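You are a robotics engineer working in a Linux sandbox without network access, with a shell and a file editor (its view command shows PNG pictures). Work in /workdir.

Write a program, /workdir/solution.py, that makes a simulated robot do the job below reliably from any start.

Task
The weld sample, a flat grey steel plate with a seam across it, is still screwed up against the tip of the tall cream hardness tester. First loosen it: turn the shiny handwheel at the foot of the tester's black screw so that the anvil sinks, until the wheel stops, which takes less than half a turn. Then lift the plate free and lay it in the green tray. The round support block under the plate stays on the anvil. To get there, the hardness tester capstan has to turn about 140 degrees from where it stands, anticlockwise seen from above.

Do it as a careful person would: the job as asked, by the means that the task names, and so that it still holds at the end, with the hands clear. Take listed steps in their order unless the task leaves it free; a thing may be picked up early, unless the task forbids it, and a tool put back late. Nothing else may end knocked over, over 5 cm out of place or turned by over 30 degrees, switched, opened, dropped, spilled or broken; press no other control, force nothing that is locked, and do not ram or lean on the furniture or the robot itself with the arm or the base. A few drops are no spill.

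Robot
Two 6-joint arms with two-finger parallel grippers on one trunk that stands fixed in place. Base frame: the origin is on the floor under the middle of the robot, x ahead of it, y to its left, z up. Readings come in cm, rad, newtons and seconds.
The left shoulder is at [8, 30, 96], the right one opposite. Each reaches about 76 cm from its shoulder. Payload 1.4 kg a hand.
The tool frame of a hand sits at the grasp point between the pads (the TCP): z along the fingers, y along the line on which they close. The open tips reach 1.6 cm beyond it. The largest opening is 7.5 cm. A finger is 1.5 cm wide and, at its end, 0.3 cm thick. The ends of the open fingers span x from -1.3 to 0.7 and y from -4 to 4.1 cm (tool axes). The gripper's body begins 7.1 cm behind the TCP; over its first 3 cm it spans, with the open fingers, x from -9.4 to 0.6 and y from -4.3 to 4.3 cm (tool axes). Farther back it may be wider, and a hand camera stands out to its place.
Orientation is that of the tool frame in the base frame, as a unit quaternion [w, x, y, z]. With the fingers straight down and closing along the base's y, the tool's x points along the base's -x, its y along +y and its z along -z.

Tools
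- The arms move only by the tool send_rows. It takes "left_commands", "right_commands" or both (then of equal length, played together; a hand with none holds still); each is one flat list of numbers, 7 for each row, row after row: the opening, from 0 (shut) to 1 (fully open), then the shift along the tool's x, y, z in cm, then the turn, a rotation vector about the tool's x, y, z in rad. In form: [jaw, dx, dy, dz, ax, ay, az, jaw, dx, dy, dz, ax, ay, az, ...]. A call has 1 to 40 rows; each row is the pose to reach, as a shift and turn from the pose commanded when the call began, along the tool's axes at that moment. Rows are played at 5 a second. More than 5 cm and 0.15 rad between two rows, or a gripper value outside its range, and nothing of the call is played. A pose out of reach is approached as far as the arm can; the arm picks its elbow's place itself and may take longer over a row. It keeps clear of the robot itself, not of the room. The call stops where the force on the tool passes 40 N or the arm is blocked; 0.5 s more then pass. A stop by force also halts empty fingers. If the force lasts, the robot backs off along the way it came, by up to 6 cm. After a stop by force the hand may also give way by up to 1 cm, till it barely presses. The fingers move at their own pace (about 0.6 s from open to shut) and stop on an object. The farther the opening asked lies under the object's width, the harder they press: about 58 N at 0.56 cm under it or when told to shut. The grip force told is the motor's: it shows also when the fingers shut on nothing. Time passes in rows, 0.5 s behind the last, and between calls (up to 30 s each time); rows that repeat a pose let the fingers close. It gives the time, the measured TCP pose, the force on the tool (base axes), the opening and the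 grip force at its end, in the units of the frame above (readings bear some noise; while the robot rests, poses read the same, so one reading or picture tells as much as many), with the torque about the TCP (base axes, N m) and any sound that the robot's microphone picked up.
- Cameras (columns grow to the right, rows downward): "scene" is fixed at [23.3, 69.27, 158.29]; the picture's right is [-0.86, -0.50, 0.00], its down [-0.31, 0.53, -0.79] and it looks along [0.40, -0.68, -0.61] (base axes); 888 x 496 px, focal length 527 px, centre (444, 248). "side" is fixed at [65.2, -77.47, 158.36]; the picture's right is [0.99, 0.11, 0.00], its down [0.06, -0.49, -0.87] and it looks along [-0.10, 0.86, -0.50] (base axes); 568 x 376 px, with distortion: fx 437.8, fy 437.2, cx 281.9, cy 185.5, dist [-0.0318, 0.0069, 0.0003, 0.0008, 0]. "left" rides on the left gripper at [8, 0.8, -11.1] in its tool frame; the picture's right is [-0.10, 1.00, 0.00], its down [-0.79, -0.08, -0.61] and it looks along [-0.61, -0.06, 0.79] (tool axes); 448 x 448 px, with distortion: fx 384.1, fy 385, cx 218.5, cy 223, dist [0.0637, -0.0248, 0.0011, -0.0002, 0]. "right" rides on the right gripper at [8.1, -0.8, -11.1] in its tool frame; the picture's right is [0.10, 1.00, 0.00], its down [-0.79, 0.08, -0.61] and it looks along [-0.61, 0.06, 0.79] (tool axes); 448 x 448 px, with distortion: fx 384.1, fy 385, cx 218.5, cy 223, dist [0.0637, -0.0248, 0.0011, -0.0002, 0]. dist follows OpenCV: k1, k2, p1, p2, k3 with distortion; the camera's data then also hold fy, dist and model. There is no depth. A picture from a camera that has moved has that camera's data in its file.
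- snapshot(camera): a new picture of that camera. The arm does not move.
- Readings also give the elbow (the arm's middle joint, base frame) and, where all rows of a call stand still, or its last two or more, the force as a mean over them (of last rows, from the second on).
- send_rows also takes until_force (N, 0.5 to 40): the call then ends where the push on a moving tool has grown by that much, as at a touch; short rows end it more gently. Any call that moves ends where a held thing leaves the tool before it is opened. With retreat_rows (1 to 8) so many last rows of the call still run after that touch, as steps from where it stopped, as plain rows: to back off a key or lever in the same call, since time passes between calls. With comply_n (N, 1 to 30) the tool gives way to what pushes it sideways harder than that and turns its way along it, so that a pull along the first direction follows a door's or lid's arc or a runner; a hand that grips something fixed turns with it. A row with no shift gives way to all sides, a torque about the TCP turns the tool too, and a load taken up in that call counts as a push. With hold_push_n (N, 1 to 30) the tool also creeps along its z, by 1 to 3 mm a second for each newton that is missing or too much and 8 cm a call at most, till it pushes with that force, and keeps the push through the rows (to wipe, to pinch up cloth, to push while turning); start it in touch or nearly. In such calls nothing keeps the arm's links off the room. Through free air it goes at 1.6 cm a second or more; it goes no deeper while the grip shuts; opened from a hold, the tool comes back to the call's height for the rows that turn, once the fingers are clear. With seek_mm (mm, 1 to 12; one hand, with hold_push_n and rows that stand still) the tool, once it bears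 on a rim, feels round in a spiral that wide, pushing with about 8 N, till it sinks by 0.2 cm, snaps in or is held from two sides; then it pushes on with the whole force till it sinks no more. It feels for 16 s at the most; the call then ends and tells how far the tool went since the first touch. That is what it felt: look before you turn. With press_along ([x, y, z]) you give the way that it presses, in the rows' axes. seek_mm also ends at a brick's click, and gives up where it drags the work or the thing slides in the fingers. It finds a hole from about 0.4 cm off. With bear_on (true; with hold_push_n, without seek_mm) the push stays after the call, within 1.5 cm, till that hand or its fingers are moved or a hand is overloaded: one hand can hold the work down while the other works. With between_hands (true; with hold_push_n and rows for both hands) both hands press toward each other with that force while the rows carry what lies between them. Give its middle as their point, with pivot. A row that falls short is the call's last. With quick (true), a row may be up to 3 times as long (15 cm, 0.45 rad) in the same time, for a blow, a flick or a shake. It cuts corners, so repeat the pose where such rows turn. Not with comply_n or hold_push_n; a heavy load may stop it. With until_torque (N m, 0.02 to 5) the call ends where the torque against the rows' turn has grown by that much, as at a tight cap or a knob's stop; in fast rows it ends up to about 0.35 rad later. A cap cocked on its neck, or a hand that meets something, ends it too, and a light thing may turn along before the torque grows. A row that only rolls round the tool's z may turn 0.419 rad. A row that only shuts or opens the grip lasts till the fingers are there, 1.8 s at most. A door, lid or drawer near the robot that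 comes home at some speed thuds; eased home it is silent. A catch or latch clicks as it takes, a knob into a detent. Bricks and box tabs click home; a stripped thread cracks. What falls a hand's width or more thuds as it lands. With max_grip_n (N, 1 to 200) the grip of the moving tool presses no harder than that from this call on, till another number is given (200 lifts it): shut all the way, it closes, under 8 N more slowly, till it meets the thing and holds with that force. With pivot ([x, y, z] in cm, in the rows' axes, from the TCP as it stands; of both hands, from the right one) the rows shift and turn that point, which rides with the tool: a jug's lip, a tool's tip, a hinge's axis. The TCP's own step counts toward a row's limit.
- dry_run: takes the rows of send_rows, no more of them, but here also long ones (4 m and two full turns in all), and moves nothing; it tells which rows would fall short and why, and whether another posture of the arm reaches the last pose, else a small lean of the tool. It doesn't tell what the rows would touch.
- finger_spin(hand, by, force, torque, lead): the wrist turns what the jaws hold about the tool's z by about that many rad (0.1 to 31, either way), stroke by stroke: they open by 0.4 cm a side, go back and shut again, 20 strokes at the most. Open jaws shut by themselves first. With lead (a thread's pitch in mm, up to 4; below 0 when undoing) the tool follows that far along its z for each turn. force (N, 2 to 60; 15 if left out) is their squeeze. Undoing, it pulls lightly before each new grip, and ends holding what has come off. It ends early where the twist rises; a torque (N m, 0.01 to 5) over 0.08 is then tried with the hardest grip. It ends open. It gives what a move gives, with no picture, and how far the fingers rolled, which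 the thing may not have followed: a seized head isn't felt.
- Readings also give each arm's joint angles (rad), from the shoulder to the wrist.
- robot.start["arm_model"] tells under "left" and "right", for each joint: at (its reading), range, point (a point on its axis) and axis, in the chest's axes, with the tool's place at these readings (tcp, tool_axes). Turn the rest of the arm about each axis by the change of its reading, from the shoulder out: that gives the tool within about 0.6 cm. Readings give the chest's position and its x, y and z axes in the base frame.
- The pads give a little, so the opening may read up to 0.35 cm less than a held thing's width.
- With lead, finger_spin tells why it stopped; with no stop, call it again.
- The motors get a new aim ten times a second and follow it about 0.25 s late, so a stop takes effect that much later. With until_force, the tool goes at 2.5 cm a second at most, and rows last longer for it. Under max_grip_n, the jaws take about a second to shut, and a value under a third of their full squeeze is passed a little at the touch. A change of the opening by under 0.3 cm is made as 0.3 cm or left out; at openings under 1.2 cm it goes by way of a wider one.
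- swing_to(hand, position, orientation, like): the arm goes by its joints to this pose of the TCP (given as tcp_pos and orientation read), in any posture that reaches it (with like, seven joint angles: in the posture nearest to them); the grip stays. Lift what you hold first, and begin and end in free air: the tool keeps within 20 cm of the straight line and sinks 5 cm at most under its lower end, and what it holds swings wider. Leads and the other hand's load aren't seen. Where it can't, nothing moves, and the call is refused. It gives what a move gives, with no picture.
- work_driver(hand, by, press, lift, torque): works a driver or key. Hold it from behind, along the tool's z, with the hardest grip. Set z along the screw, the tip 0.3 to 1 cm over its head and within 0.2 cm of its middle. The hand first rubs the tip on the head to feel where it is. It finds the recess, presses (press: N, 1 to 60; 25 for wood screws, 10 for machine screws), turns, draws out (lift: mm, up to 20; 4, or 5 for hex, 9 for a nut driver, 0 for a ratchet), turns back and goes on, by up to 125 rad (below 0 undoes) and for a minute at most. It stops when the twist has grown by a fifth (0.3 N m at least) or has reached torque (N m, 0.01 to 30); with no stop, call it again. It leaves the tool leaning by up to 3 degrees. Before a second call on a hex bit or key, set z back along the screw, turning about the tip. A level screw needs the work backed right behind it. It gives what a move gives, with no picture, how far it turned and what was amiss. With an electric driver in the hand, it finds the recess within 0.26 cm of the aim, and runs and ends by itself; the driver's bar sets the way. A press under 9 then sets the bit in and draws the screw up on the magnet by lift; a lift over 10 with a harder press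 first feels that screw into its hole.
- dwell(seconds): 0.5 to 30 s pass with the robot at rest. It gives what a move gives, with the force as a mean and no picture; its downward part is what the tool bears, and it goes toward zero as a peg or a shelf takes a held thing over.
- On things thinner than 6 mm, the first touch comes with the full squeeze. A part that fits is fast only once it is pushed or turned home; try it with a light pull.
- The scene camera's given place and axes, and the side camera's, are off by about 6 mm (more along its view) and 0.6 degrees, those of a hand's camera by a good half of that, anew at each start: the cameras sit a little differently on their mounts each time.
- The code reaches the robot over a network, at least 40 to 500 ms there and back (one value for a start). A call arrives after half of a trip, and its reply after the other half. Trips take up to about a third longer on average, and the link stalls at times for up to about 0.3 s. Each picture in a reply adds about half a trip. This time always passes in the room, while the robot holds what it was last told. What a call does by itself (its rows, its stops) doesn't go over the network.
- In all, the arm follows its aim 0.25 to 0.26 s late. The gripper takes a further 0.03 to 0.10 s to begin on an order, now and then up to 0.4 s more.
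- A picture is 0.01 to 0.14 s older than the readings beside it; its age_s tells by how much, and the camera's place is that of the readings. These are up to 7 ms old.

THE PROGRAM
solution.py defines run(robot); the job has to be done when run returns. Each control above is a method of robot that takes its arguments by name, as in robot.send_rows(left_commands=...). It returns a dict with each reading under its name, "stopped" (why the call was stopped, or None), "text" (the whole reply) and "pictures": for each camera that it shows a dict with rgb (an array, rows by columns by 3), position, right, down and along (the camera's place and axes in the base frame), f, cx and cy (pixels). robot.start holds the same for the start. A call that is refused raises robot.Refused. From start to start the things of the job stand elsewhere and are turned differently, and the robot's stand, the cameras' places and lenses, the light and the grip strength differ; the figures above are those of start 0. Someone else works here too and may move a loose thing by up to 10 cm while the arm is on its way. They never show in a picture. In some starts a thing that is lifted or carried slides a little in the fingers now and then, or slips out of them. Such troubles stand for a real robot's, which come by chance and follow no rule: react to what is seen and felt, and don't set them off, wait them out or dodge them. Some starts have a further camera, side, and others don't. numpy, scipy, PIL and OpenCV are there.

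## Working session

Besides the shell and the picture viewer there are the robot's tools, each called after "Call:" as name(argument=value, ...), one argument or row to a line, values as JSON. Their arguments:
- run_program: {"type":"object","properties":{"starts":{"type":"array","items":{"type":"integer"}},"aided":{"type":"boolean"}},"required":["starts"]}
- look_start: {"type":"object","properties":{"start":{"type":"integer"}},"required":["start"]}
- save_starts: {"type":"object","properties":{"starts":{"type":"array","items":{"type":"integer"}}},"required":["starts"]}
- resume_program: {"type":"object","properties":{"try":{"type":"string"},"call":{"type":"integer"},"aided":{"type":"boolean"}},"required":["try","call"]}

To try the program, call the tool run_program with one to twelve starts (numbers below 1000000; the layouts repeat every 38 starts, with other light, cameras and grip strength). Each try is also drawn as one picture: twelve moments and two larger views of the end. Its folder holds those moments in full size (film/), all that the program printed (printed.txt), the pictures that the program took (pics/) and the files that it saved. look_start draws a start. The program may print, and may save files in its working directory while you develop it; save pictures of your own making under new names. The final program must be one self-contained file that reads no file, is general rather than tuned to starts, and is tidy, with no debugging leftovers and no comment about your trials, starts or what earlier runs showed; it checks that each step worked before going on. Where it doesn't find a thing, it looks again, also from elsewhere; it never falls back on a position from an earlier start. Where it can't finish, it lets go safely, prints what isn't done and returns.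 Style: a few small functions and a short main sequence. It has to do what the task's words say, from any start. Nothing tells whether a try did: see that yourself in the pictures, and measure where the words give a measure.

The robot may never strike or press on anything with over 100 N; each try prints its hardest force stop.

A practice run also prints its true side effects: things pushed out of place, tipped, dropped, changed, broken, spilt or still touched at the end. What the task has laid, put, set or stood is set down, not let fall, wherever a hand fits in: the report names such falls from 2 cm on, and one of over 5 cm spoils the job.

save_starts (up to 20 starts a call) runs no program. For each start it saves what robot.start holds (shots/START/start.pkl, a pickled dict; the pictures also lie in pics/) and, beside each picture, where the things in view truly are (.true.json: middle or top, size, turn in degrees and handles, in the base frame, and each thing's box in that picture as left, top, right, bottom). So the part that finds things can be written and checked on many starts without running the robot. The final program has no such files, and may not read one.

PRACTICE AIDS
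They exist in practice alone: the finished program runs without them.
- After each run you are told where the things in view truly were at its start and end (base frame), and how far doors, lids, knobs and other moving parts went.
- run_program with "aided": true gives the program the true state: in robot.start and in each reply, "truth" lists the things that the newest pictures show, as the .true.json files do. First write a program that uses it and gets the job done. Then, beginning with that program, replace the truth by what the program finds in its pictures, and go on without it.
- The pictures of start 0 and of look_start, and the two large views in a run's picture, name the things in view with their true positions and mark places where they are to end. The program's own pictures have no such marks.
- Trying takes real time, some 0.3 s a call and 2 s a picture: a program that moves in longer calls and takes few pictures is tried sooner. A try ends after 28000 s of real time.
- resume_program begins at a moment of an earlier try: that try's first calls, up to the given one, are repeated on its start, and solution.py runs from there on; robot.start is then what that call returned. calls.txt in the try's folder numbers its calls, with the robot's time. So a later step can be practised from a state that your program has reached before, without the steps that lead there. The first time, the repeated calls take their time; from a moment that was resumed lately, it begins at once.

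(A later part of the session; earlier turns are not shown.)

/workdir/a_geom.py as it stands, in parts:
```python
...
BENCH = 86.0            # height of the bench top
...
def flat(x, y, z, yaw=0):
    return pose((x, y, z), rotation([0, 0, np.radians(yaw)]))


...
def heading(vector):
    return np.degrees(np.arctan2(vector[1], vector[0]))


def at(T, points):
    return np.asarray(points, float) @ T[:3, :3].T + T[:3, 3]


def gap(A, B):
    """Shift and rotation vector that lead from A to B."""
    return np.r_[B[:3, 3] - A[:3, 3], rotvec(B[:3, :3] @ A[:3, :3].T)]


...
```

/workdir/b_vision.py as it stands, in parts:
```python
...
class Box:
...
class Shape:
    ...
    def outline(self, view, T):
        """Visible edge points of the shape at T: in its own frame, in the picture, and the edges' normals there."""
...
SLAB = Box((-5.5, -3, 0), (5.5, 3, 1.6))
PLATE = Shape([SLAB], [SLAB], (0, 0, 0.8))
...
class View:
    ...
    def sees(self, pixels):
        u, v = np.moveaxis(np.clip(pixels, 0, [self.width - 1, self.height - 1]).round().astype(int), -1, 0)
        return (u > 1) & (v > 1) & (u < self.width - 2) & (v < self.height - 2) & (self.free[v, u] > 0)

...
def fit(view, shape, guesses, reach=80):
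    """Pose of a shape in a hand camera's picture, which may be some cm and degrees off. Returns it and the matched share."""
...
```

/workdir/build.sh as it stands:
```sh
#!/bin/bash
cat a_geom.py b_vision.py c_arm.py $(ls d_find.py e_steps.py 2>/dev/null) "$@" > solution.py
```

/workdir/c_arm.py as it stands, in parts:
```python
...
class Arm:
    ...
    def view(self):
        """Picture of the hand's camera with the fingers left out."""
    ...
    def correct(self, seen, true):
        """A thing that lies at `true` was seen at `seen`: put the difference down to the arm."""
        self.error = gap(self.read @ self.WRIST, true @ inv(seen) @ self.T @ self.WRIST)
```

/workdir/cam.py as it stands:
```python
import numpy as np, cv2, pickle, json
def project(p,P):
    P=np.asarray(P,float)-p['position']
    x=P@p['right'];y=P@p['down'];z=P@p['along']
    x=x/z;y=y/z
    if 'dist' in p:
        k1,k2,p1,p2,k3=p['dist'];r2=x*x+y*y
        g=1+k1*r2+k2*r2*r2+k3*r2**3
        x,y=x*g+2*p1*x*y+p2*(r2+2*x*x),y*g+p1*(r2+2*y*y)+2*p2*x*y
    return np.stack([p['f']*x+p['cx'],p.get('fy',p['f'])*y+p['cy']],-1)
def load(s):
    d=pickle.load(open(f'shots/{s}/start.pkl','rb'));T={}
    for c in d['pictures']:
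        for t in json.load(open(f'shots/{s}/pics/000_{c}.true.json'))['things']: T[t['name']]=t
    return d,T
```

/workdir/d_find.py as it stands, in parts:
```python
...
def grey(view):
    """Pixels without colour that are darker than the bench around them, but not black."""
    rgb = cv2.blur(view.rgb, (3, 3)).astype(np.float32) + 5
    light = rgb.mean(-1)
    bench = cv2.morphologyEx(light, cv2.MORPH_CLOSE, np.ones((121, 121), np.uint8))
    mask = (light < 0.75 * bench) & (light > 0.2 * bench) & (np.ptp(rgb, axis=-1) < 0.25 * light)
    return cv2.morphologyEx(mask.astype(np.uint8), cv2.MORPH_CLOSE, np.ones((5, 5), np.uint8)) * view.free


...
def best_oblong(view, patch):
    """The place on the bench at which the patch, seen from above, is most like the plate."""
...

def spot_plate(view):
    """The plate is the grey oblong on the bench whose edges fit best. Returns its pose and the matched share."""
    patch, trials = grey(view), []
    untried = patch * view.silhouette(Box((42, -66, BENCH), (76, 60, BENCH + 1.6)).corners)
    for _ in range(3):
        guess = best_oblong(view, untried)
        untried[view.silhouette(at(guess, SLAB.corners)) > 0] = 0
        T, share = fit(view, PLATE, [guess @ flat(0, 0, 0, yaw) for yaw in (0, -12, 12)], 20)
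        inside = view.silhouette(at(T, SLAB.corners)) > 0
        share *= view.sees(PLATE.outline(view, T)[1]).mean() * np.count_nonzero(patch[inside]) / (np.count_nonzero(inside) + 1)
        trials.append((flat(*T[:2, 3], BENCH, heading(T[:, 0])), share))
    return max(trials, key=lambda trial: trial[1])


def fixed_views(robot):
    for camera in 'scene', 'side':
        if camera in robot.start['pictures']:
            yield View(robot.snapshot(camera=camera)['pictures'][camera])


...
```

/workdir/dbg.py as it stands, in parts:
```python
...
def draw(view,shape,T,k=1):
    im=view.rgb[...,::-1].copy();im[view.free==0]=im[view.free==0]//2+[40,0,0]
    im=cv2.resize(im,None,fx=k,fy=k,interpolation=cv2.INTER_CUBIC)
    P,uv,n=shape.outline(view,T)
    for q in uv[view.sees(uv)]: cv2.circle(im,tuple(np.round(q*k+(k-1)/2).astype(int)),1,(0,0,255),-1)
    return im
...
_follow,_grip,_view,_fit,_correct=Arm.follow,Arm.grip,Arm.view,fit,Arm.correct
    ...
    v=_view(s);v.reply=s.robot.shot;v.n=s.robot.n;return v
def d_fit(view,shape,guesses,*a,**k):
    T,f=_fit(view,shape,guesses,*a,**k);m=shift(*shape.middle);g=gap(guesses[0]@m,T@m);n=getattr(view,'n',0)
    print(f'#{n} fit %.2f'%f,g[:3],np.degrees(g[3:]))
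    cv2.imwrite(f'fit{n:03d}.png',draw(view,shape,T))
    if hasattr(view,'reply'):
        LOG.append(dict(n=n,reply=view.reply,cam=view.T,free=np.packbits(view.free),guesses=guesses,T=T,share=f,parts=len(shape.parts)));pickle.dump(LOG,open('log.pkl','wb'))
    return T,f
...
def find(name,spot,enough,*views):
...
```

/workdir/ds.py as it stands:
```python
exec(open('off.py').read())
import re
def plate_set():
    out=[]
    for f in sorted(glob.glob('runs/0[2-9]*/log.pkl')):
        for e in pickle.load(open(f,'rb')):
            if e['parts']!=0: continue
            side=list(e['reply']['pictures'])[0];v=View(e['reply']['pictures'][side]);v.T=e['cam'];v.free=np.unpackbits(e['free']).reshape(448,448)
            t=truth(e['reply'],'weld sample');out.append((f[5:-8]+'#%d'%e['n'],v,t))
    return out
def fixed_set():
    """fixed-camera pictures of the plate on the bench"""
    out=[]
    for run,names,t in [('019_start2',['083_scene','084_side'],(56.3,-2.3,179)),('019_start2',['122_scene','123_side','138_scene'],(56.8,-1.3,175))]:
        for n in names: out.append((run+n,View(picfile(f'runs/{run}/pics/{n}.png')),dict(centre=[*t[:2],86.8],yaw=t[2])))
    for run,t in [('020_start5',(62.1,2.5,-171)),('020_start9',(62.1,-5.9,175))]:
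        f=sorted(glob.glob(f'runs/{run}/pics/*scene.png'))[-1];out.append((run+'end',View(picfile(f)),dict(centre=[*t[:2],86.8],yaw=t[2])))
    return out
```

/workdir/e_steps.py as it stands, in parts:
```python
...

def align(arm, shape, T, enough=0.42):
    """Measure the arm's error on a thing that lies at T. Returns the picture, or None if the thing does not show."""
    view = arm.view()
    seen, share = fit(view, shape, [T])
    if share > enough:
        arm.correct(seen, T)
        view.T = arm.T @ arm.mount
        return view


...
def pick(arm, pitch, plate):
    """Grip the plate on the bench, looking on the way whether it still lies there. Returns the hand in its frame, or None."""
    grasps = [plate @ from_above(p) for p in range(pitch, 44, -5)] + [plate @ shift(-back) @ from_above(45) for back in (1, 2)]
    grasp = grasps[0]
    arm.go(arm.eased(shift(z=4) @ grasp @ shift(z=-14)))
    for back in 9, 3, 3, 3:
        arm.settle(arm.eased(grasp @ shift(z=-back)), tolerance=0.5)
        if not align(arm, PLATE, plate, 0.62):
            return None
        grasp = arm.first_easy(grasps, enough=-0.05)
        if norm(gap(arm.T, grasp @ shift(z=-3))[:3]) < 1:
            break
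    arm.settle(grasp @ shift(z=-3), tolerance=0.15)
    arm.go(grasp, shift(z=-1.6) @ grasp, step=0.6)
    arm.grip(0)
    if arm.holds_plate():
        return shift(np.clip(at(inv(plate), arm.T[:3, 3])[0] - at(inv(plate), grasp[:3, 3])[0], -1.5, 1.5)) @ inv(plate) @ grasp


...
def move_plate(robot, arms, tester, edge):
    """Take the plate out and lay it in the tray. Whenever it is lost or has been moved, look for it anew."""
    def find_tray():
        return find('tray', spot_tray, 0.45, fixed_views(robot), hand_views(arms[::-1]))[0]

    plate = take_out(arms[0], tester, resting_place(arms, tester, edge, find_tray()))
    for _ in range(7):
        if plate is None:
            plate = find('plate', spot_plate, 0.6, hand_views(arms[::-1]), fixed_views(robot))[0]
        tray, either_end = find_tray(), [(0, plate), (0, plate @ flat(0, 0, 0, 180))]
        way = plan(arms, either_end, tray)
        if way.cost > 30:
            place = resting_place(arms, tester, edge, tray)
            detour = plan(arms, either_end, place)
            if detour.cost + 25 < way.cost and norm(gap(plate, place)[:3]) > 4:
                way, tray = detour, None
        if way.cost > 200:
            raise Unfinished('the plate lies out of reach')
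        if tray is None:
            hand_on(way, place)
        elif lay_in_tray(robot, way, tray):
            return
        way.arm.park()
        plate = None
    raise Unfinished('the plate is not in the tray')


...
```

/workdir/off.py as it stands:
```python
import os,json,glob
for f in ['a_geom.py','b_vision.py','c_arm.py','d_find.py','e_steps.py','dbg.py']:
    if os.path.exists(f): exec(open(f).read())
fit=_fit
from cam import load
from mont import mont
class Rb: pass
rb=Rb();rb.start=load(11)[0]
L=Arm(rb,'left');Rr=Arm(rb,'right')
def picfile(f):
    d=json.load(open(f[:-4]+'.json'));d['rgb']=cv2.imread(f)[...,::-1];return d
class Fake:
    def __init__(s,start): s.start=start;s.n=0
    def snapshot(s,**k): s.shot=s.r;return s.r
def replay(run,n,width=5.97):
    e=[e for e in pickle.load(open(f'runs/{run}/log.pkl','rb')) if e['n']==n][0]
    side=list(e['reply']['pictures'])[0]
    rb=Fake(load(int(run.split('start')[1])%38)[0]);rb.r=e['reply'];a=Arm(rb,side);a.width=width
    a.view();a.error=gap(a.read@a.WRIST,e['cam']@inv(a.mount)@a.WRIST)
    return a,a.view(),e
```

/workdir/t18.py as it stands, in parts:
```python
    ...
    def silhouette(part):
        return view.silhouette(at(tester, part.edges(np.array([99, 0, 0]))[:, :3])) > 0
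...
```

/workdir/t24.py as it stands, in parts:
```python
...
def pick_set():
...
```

View /workdir/m.png

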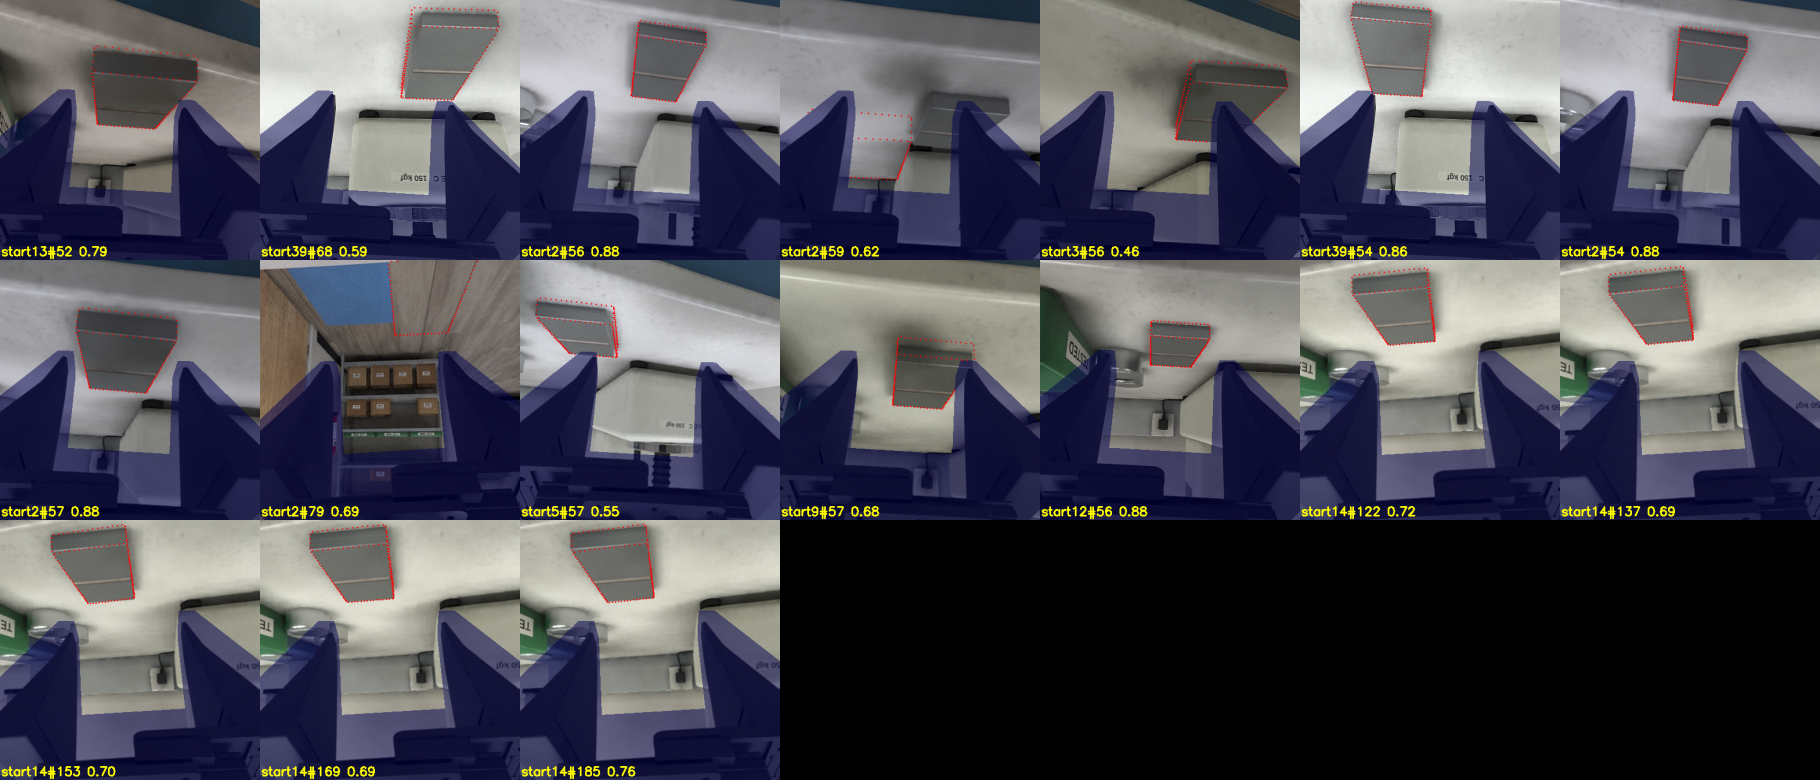

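```bash
cd /workdir && cat > t26.py <<'EOF'
__name__='x'
exec(open('t24.py').read())
ref=pickle.load(open('ref.pkl','rb'))
def ratio(view,T):
    inside=view.silhouette(at(T,SLAB.corners));light=view.rgb.mean(-1)+5
    around=(cv2.dilate(inside,np.ones((21,21),np.uint8))-inside)*view.free
    top=view.silhouette(at(T,SLAB.corners[1::2]))*view.free
    return np.percentile(light[top>0],[50,85])/np.median(light[around>0]),np.count_nonzero(grey(view)&inside)/np.count_nonzero(inside&view.free)
by={}
for name,v,e in pick_set():
    T,s=ref[name];r,g=ratio(v,T);by.setdefault(name.split('#')[0],[]).append('%.2f/%.2f(%.1f)'%(*r,g))
for k,v in by.items(): print(k,*v[:6])
print()
for name,v,t in plate_set():
    T,s=spot_plate(v);e=norm(T[:2,3]-t['centre'][:2]) if t else -1
    print(name,'%.2f err %.1f'%(s,e),end=' | ')
EOF
python t26.py
```

```text
012_start1 0.64/0.68(1.0) 0.55/0.60(0.9)
012_start12 0.64/0.69(1.0) 0.55/0.63(0.9)
013_start0 0.63/0.66(1.0) 0.62/0.73(1.0)
013_start13 0.61/0.64(1.0) 0.58/0.64(0.9)
013_start4 0.63/0.66(1.0) 0.56/0.61(1.0)
014_start0 0.64/0.67(1.0) 0.61/0.72(1.0)
014_start43 0.62/0.65(1.0) 0.54/0.64(0.9)
014_start48 0.64/0.68(1.0) 0.53/0.61(1.0)
017_start39 0.64/0.67(1.0) 0.60/0.64(1.0)
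017_start48 0.60/0.65(1.0) 0.51/0.57(0.9)
017_start50 0.65/0.71(1.0) 0.55/0.64(0.9)
017_start51 0.68/0.73(0.6) 0.71/0.79(0.9) 0.72/0.78(0.5) 0.68/0.77(0.5)
019_start0 0.62/0.64(0.8) 0.69/0.81(1.0)
019_start2 0.64/0.67(1.0) 1.06/1.21(0.0) 0.66/0.71(1.0) 0.58/0.63(0.9)
019_start3 0.72/0.75(1.0) 0.67/0.70(1.0) 0.63/0.67(1.0) 0.57/0.67(1.0) 0.63/0.67(1.0) 0.59/0.68(1.0)
019_start39 0.67/0.71(1.0) 0.60/0.65(1.0)
019_start50 0.66/0.72(1.0) 0.59/0.69(1.0)
019_start51 0.71/0.75(0.6) 0.71/0.78(0.9) 0.71/0.76(0.6) 0.69/0.76(0.9)
020_start10 0.66/0.69(1.0) 0.59/0.67(1.0) 0.63/0.65(1.0) 0.57/0.65(1.0)
020_start11 0.74/0.77(1.0) 0.68/0.74(0.9)
020_start2 0.62/0.65(1.0) 0.59/0.67(1.0) 1.04/1.10(0.0) 0.66/0.71(1.0) 0.55/0.61(1.0) 0.65/0.70(1.0)
020_start5 0.59/0.62(0.9) 0.65/0.69(1.0) 0.52/0.62(0.9)
020_start6 0.61/0.66(1.0) 0.52/0.58(0.9)
020_start7 0.63/0.67(1.0) 0.53/0.58(0.9)
020_start8 0.67/0.71(1.0) 0.65/0.73(1.0)
020_start9 0.70/0.73(1.0) 0.63/0.68(0.9) 0.60/0.63(1.0) 0.54/0.59(0.9) 0.57/0.59(1.0) 0.55/0.63(0.9)
021_start12 0.58/0.59(1.0) 0.65/0.70(0.9) 0.68/0.78(0.9) 0.66/0.71(0.9) 0.62/0.70(0.7)
021_start13 0.61/0.64(1.0) 0.61/0.68(1.0) 0.64/0.69(1.0) 0.68/0.71(0.6) 0.60/0.65(1.0)
021_start14 0.62/0.66(1.0) 0.50/0.57(1.0) 0.61/0.67(1.0) 0.57/0.67(1.0) 0.64/0.66(1.0) 0.64/0.66(1.0)
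021_start15 0.65/0.68(1.0) 0.56/0.61(0.9)
021_start5 0.62/0.66(1.0) 0.54/0.63(1.0)
021_start9 0.70/0.72(1.0) 0.65/0.71(0.9)

020_start10#79 0.96 err 1.3 | 020_start10#77 0.13 err 30.1 | 020_start10#75 0.12 err 39.7 | 020_start10#86 0.66 err 0.9 | 020_start10#84 0.71 err 0.4 | 020_start10#82 0.43 err 29.4 | 020_start2#67 0.67 err 1.0 | 020_start2#65 0.77 err 0.1 | 020_start2#63 0.30 err 26.1 | 020_start2#74 0.78 err 1.5 | 020_start2#72 0.21 err 24.0 | 020_start2#70 0.10 err 51.4 | 020_start2#89 0.75 err 0.8 | 020_start2#87 0.75 err 0.1 | 020_start2#85 0.29 err 26.0 | 020_start2#96 0.82 err 1.4 | 020_start2#123 0.78 err 0.8 | 020_start2#121 0.77 err 0.1 | 020_start2#119 0.29 err 26.0 | 020_start2#130 0.79 err 1.4 | 020_start5#67 0.80 err 2.0 | 020_start5#65 0.42 err 2.1 | 020_start5#63 0.09 err 12.6 | 020_start5#74 0.36 err 3.9 | 020_start5#72 0.56 err 1.7 | 020_start5#70 0.31 err 28.0 | 020_start5#104 0.97 err 1.6 | 020_start9#67 0.90 err 2.1 | 020_start9#95 0.68 err 2.3 | 020_start9#124 0.80 err 2.3 | 020_start9#168 0.81 err 2.2 | 020_start9#166 0.44 err 5.7 | 020_start9#164 0.13 err 18.4 | 021_start12#66 0.83 err 1.3 | 021_start12#99 0.94 err 1.2 | 021_start13#82 0.59 err 3.1 | 021_start13#80 0.39 err 6.2 | 021_start13#78 0.16 err 25.9 | 021_start13#89 0.71 err 2.0 | 021_start14#81 0.48 err 3.5 | 021_start14#79 0.33 err 4.5 | 021_start14#77 0.27 err 31.0 | 021_start14#88 0.80 err 1.2 | 021_start14#116 0.64 err 2.8 | 021_start14#132 0.63 err 2.9 | 021_start14#147 0.73 err 2.9 | 021_start14#163 0.68 err 2.9 | 021_start14#179 0.73 err 2.9 | 
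```

```bash
cd /workdir && cat > t27.py <<'EOF'
__name__='x'
exec(open('t24.py').read())
def grey(view,k=0.8):
    rgb = cv2.blur(view.rgb, (3, 3)).astype(np.float32) + 5
    light = rgb.mean(-1)
    bench = cv2.morphologyEx(light, cv2.MORPH_CLOSE, np.ones((121, 121), np.uint8))
    mask = (light < k * bench) & (light > 0.2 * bench) & (np.ptp(rgb, axis=-1) < 0.25 * light)
    return cv2.morphologyEx(mask.astype(np.uint8), cv2.MORPH_CLOSE, np.ones((5, 5), np.uint8)) * view.free
def fit_plate(view,guess,reach,yaws=(0,)):
    patch,trials=grey(view),[]
    for x,y in product((0,3,-3),repeat=2):
        T,share=fit(view,PLATE,[guess@flat(x,y,0,a) for a in yaws],reach)
        inside=view.silhouette(at(T,SLAB.corners))&view.free
        trials.append((T,share*np.count_nonzero(inside&patch)/(np.count_nonzero(inside)+1)))
        if trials[-1][1]>0.8: break
    return max(trials,key=lambda t:t[1])
def spot2(view):
    patch, trials = grey(view), []
    untried = patch * view.silhouette(Box((42, -66, BENCH), (76, 60, BENCH + 1.6)).corners)
    for _ in range(3):
        guess = best_oblong(view, untried)
        untried[view.silhouette(at(guess, SLAB.corners)) > 0] = 0
        T,share=fit_plate(view,guess,50,(0,-12,12))
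        share *= view.sees(PLATE.outline(view, T)[1]).mean()
        trials.append((T,share))
        if share>0.7: break
    return max(trials, key=lambda trial: trial[1])
ims=[];t0=time.time();S=plate_set()
for name,v,t in S:
    T0,s0=spot_plate(v);T,s=spot2(v);e0,e=[norm(X[:2,3]-t['centre'][:2]) for X in (T0,T)]
    print(name[4:],'%.2f e%.1f > %.2f e%.1f'%(s0,e0,s,e))
    if s<0.65 and (s>0.35 or e<7):
        im=draw(v,PLATE,T);im[grey(v)>0,1]+=20;cv2.putText(im,name[4:]+' %.2f'%s,(2,440),0,.7,(0,255,255),2);ims.append(im)
print((time.time()-t0)/len(S))
ims=[cv2.resize(i,(360,360),interpolation=cv2.INTER_AREA) for i in ims];ims+=[ims[0]*0]*(-len(ims)%5)
cv2.imwrite('m.png',np.vstack([np.hstack(ims[i:i+5]) for i in range(0,len(ims),5)]))
EOF
python t27.py | paste - - -
```

```text
start10#79 0.96 e1.3 > 0.96 e1.3	start10#77 0.15 e30.1 > 0.14 e37.9	start10#75 0.15 e47.4 > 0.17 e47.6
start10#86 0.67 e0.9 > 0.67 e0.8	start10#84 0.72 e0.4 > 0.70 e2.2	start10#82 0.23 e29.4 > 0.50 e29.3
start2#67 0.68 e1.0 > 0.72 e0.8	start2#65 0.77 e0.1 > 0.78 e0.1	start2#63 0.34 e27.0 > 0.41 e24.3
start2#74 0.78 e1.5 > 0.82 e1.4	start2#72 0.34 e28.1 > 0.40 e22.3	start2#70 0.12 e20.4 > 0.30 e51.1
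start2#89 0.75 e0.8 > 0.75 e0.8	start2#87 0.75 e0.1 > 0.76 e0.1	start2#85 0.33 e27.2 > 0.42 e24.3
start2#96 0.84 e1.4 > 0.84 e1.4	start2#123 0.78 e0.8 > 0.79 e0.8	start2#121 0.77 e0.1 > 0.77 e0.1
start2#119 0.34 e26.0 > 0.38 e23.9	start2#130 0.80 e1.4 > 0.80 e1.4	start5#67 0.80 e1.9 > 0.80 e1.9
start5#65 0.42 e2.1 > 0.49 e3.5	start5#63 0.09 e41.6 > 0.14 e42.6	start5#74 0.37 e3.9 > 0.42 e3.8
start5#72 0.56 e1.7 > 0.67 e1.9	start5#70 0.15 e25.8 > 0.53 e28.3	start5#104 0.97 e1.6 > 0.97 e1.6
start9#67 0.91 e2.1 > 0.91 e2.1	start9#95 0.70 e2.3 > 0.81 e2.2	start9#124 0.82 e2.3 > 0.82 e2.3
start9#168 0.84 e2.2 > 0.84 e2.2	start9#166 0.46 e5.7 > 0.78 e1.0	start9#164 0.24 e3.8 > 0.45 e0.7
start12#66 0.82 e1.3 > 0.82 e1.3	start12#99 0.94 e1.2 > 0.94 e1.2	start13#82 0.60 e3.1 > 0.63 e3.1
start13#80 0.41 e6.2 > 0.83 e2.0	start13#78 0.21 e25.9 > 0.21 e25.9	start13#89 0.71 e2.0 > 0.73 e2.0
start14#81 0.48 e3.5 > 0.73 e2.6	start14#79 0.45 e3.2 > 0.51 e3.2	start14#77 0.18 e32.8 > 0.13 e36.4
start14#88 0.82 e1.2 > 0.82 e1.2	start14#116 0.41 e3.2 > 0.67 e2.9	start14#132 0.48 e3.4 > 0.68 e3.0
start14#147 0.48 e3.3 > 0.77 e3.0	start14#163 0.44 e3.2 > 0.75 e3.0	start14#179 0.48 e3.3 > 0.81 e2.9
6.937604154149692		
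```

View /workdir/m.png

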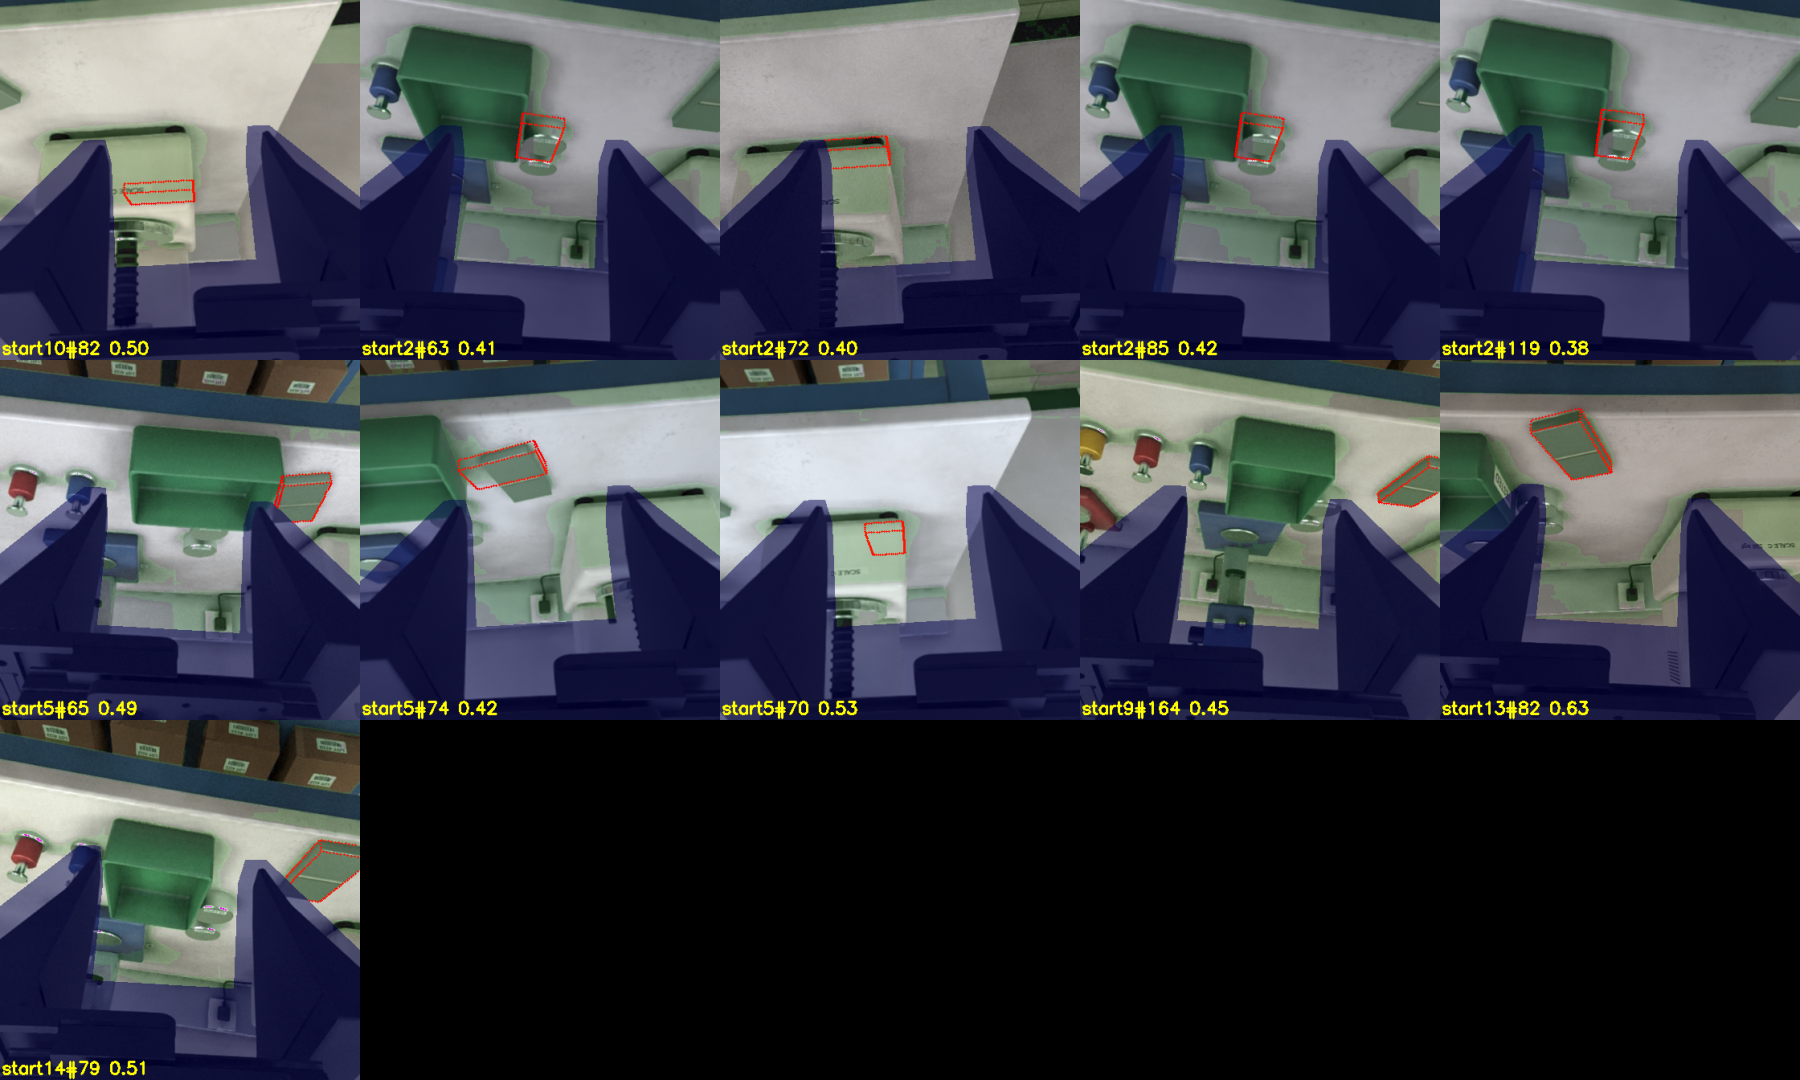

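```bash
cd /workdir && cp d_find.py d_find_v2.py && cp e_steps.py e_steps_v3.py && python - <<'EOF'
s=open('d_find.py').read()
s=s.replace("(light < 0.75 * bench)","(light < 0.8 * bench)")
a=s.index("def spot_plate(view):");b=s.index("def fixed_views")
s=s[:a]+'''def fit_plate(view, guess, yaws=(0,), reach=80):
    """Pose of the plate within some cm of the guess, and how well it matches the picture's edges and a grey patch."""
    patch, trials = grey(view), []
    for x, y in product((0, 3, -3), repeat=2):
        T, share = fit(view, PLATE, [guess @ flat(x, y, 0, yaw) for yaw in yaws], reach)
        inside = view.silhouette(at(T, SLAB.corners)) & view.free
        spilt = np.count_nonzero(cv2.dilate(inside, np.ones((21, 21), np.uint8)) & patch > inside)
        trials.append((T, share * np.count_nonzero(inside & patch) / (np.count_nonzero(inside) + 0.4 * spilt + 1)))
        if trials[-1][1] > 0.72:
            break
    return max(trials, key=lambda trial: trial[1])


def spot_plate(view):
    """The plate is the grey oblong on the bench that fits best. Returns its pose and the matched share."""
    untried, trials = grey(view) * view.silhouette(Box((42, -66, BENCH), (76, 60, BENCH + 1.6)).corners), []
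    for _ in range(3):
        guess = best_oblong(view, untried)
        untried[view.silhouette(at(guess, SLAB.corners)) > 0] = 0
        T, share = fit_plate(view, guess, (0, -12, 12), 50)
        trials.append((flat(*T[:2, 3], BENCH, heading(T[:, 0])), share * view.sees(PLATE.outline(view, T)[1]).mean()))
    return max(trials, key=lambda trial: trial[1])


'''+s[b:]
open('d_find.py','w').write(s)
EOF
cat > t28.py <<'EOF'
__name__='x'
exec(open('t24.py').read())
if sys.argv[1]=='spot':
    t0=time.time();S=plate_set();R=[]
    for name,v,t in S:
        T,s=spot_plate(v);R.append((norm(T[:2,3]-t['centre'][:2])<5,round(s,2),name[4:]))
    print('true',sorted(r[1] for r in R if r[0]));print('false',sorted(r[1] for r in R if not r[0]));print((time.time()-t0)/len(S))
else:
    ref=pickle.load(open('ref.pkl','rb'));t0=time.time();S=pick_set();out=[]
    for name,v,e in S:
        T,s=fit_plate(v,e['guesses'][0]);d=gap(ref[name][0],T);out.append(s)
        if s<0.6 or norm(d[:3])>0.4: print(name,'%.2f'%s,'ref %.2f'%ref[name][1],d[:3],np.degrees(d[3:]))
    print(np.percentile(out,[10,50,90])*100,(time.time()-t0)/len(S))
EOF
(OMP_NUM_THREADS=1 python t28.py spot > o1.txt &  OMP_NUM_THREADS=1 python t28.py pick > o2.txt; wait); cat o1.txt o2.txt
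```

```text
true [np.float64(0.37), np.float64(0.42), np.float64(0.48), np.float64(0.48), np.float64(0.6), np.float64(0.61), np.float64(0.63), np.float64(0.63), np.float64(0.65), np.float64(0.66), np.float64(0.67), np.float64(0.69), np.float64(0.69), np.float64(0.71), np.float64(0.71), np.float64(0.71), np.float64(0.72), np.float64(0.72), np.float64(0.73), np.float64(0.73), np.float64(0.73), np.float64(0.73), np.float64(0.74), np.float64(0.74), np.float64(0.74), np.float64(0.75), np.float64(0.75), np.float64(0.77), np.float64(0.77), np.float64(0.77), np.float64(0.78), np.float64(0.79), np.float64(0.84), np.float64(0.85), np.float64(0.89), np.float64(0.9)]
false [np.float64(0.12), np.float64(0.13), np.float64(0.14), np.float64(0.16), np.float64(0.19), np.float64(0.28), np.float64(0.32), np.float64(0.33), np.float64(0.36), np.float64(0.36), np.float64(0.37), np.float64(0.39)]
7.920089284578959
017_start39#68 0.57 ref 0.59 [0. 0. 0.] [0. 0. 0.]
017_start51#64 0.55 ref 0.84 [0. 0. 0.] [0. 0. 0.]
019_start2#59 0.39 ref 0.62 [ 1.2  6.9 -2.8] [ 1.6 -0.9  0.9]
019_start3#56 0.43 ref 0.46 [0. 0. 0.] [0. 0. 0.]
020_start2#79 0.28 ref 0.69 [6.3 4.3 4.2] [ 5.8 -2.  -3.8]
020_start5#57 0.51 ref 0.55 [0. 0. 0.] [0. 0. 0.]
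[66.9 80.  90.3] 0.6328776024355747
```

```bash
cd /workdir && python - <<'EOF'
s=open('e_steps.py').read()
s=s.replace("""        if not align(arm, PLATE, plate, 0.62):
            return None
""","""        seen, share = fit_plate(arm.view(), plate)
        if share < 0.47:
            return None
        arm.correct(seen, plate)
""")
s=s.replace("def align(arm, shape, T, enough=0.42):","def align(arm, shape, T):").replace("    if share > enough:\n        arm.correct(seen, T)","    if share > 0.42:\n        arm.correct(seen, T)")
s=s.replace("find('plate', spot_plate, 0.6,","find('plate', spot_plate, 0.52,")
open('e_steps.py','w').write(s)
s=open('dbg.py').read()
s=s.replace("""def d_fit(view,shape,guesses,*a,**k):
    T,f=_fit(view,shape,guesses,*a,**k);""","""_fp=fit_plate
def fit_plate(view,guess,*a):
    if a: return _fp(view,guess,*a)
    return d_fit(view,PLATE,[guess],done=_fp(view,guess))
def d_fit(view,shape,guesses,*a,done=None,**k):
    if shape is PLATE and done is None: return _fit(view,shape,guesses,*a,**k)
    T,f=done or _fit(view,shape,guesses,*a,**k);""")
open('dbg.py','w').write(s)
s=open('off.py').read()
s=s.replace("fit=_fit","fit=_fit;fit_plate=_fp")
open('off.py','w').write(s)
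EOF
./build.sh dbg.py && python -c "import solution"
```

```text
(no output)
```

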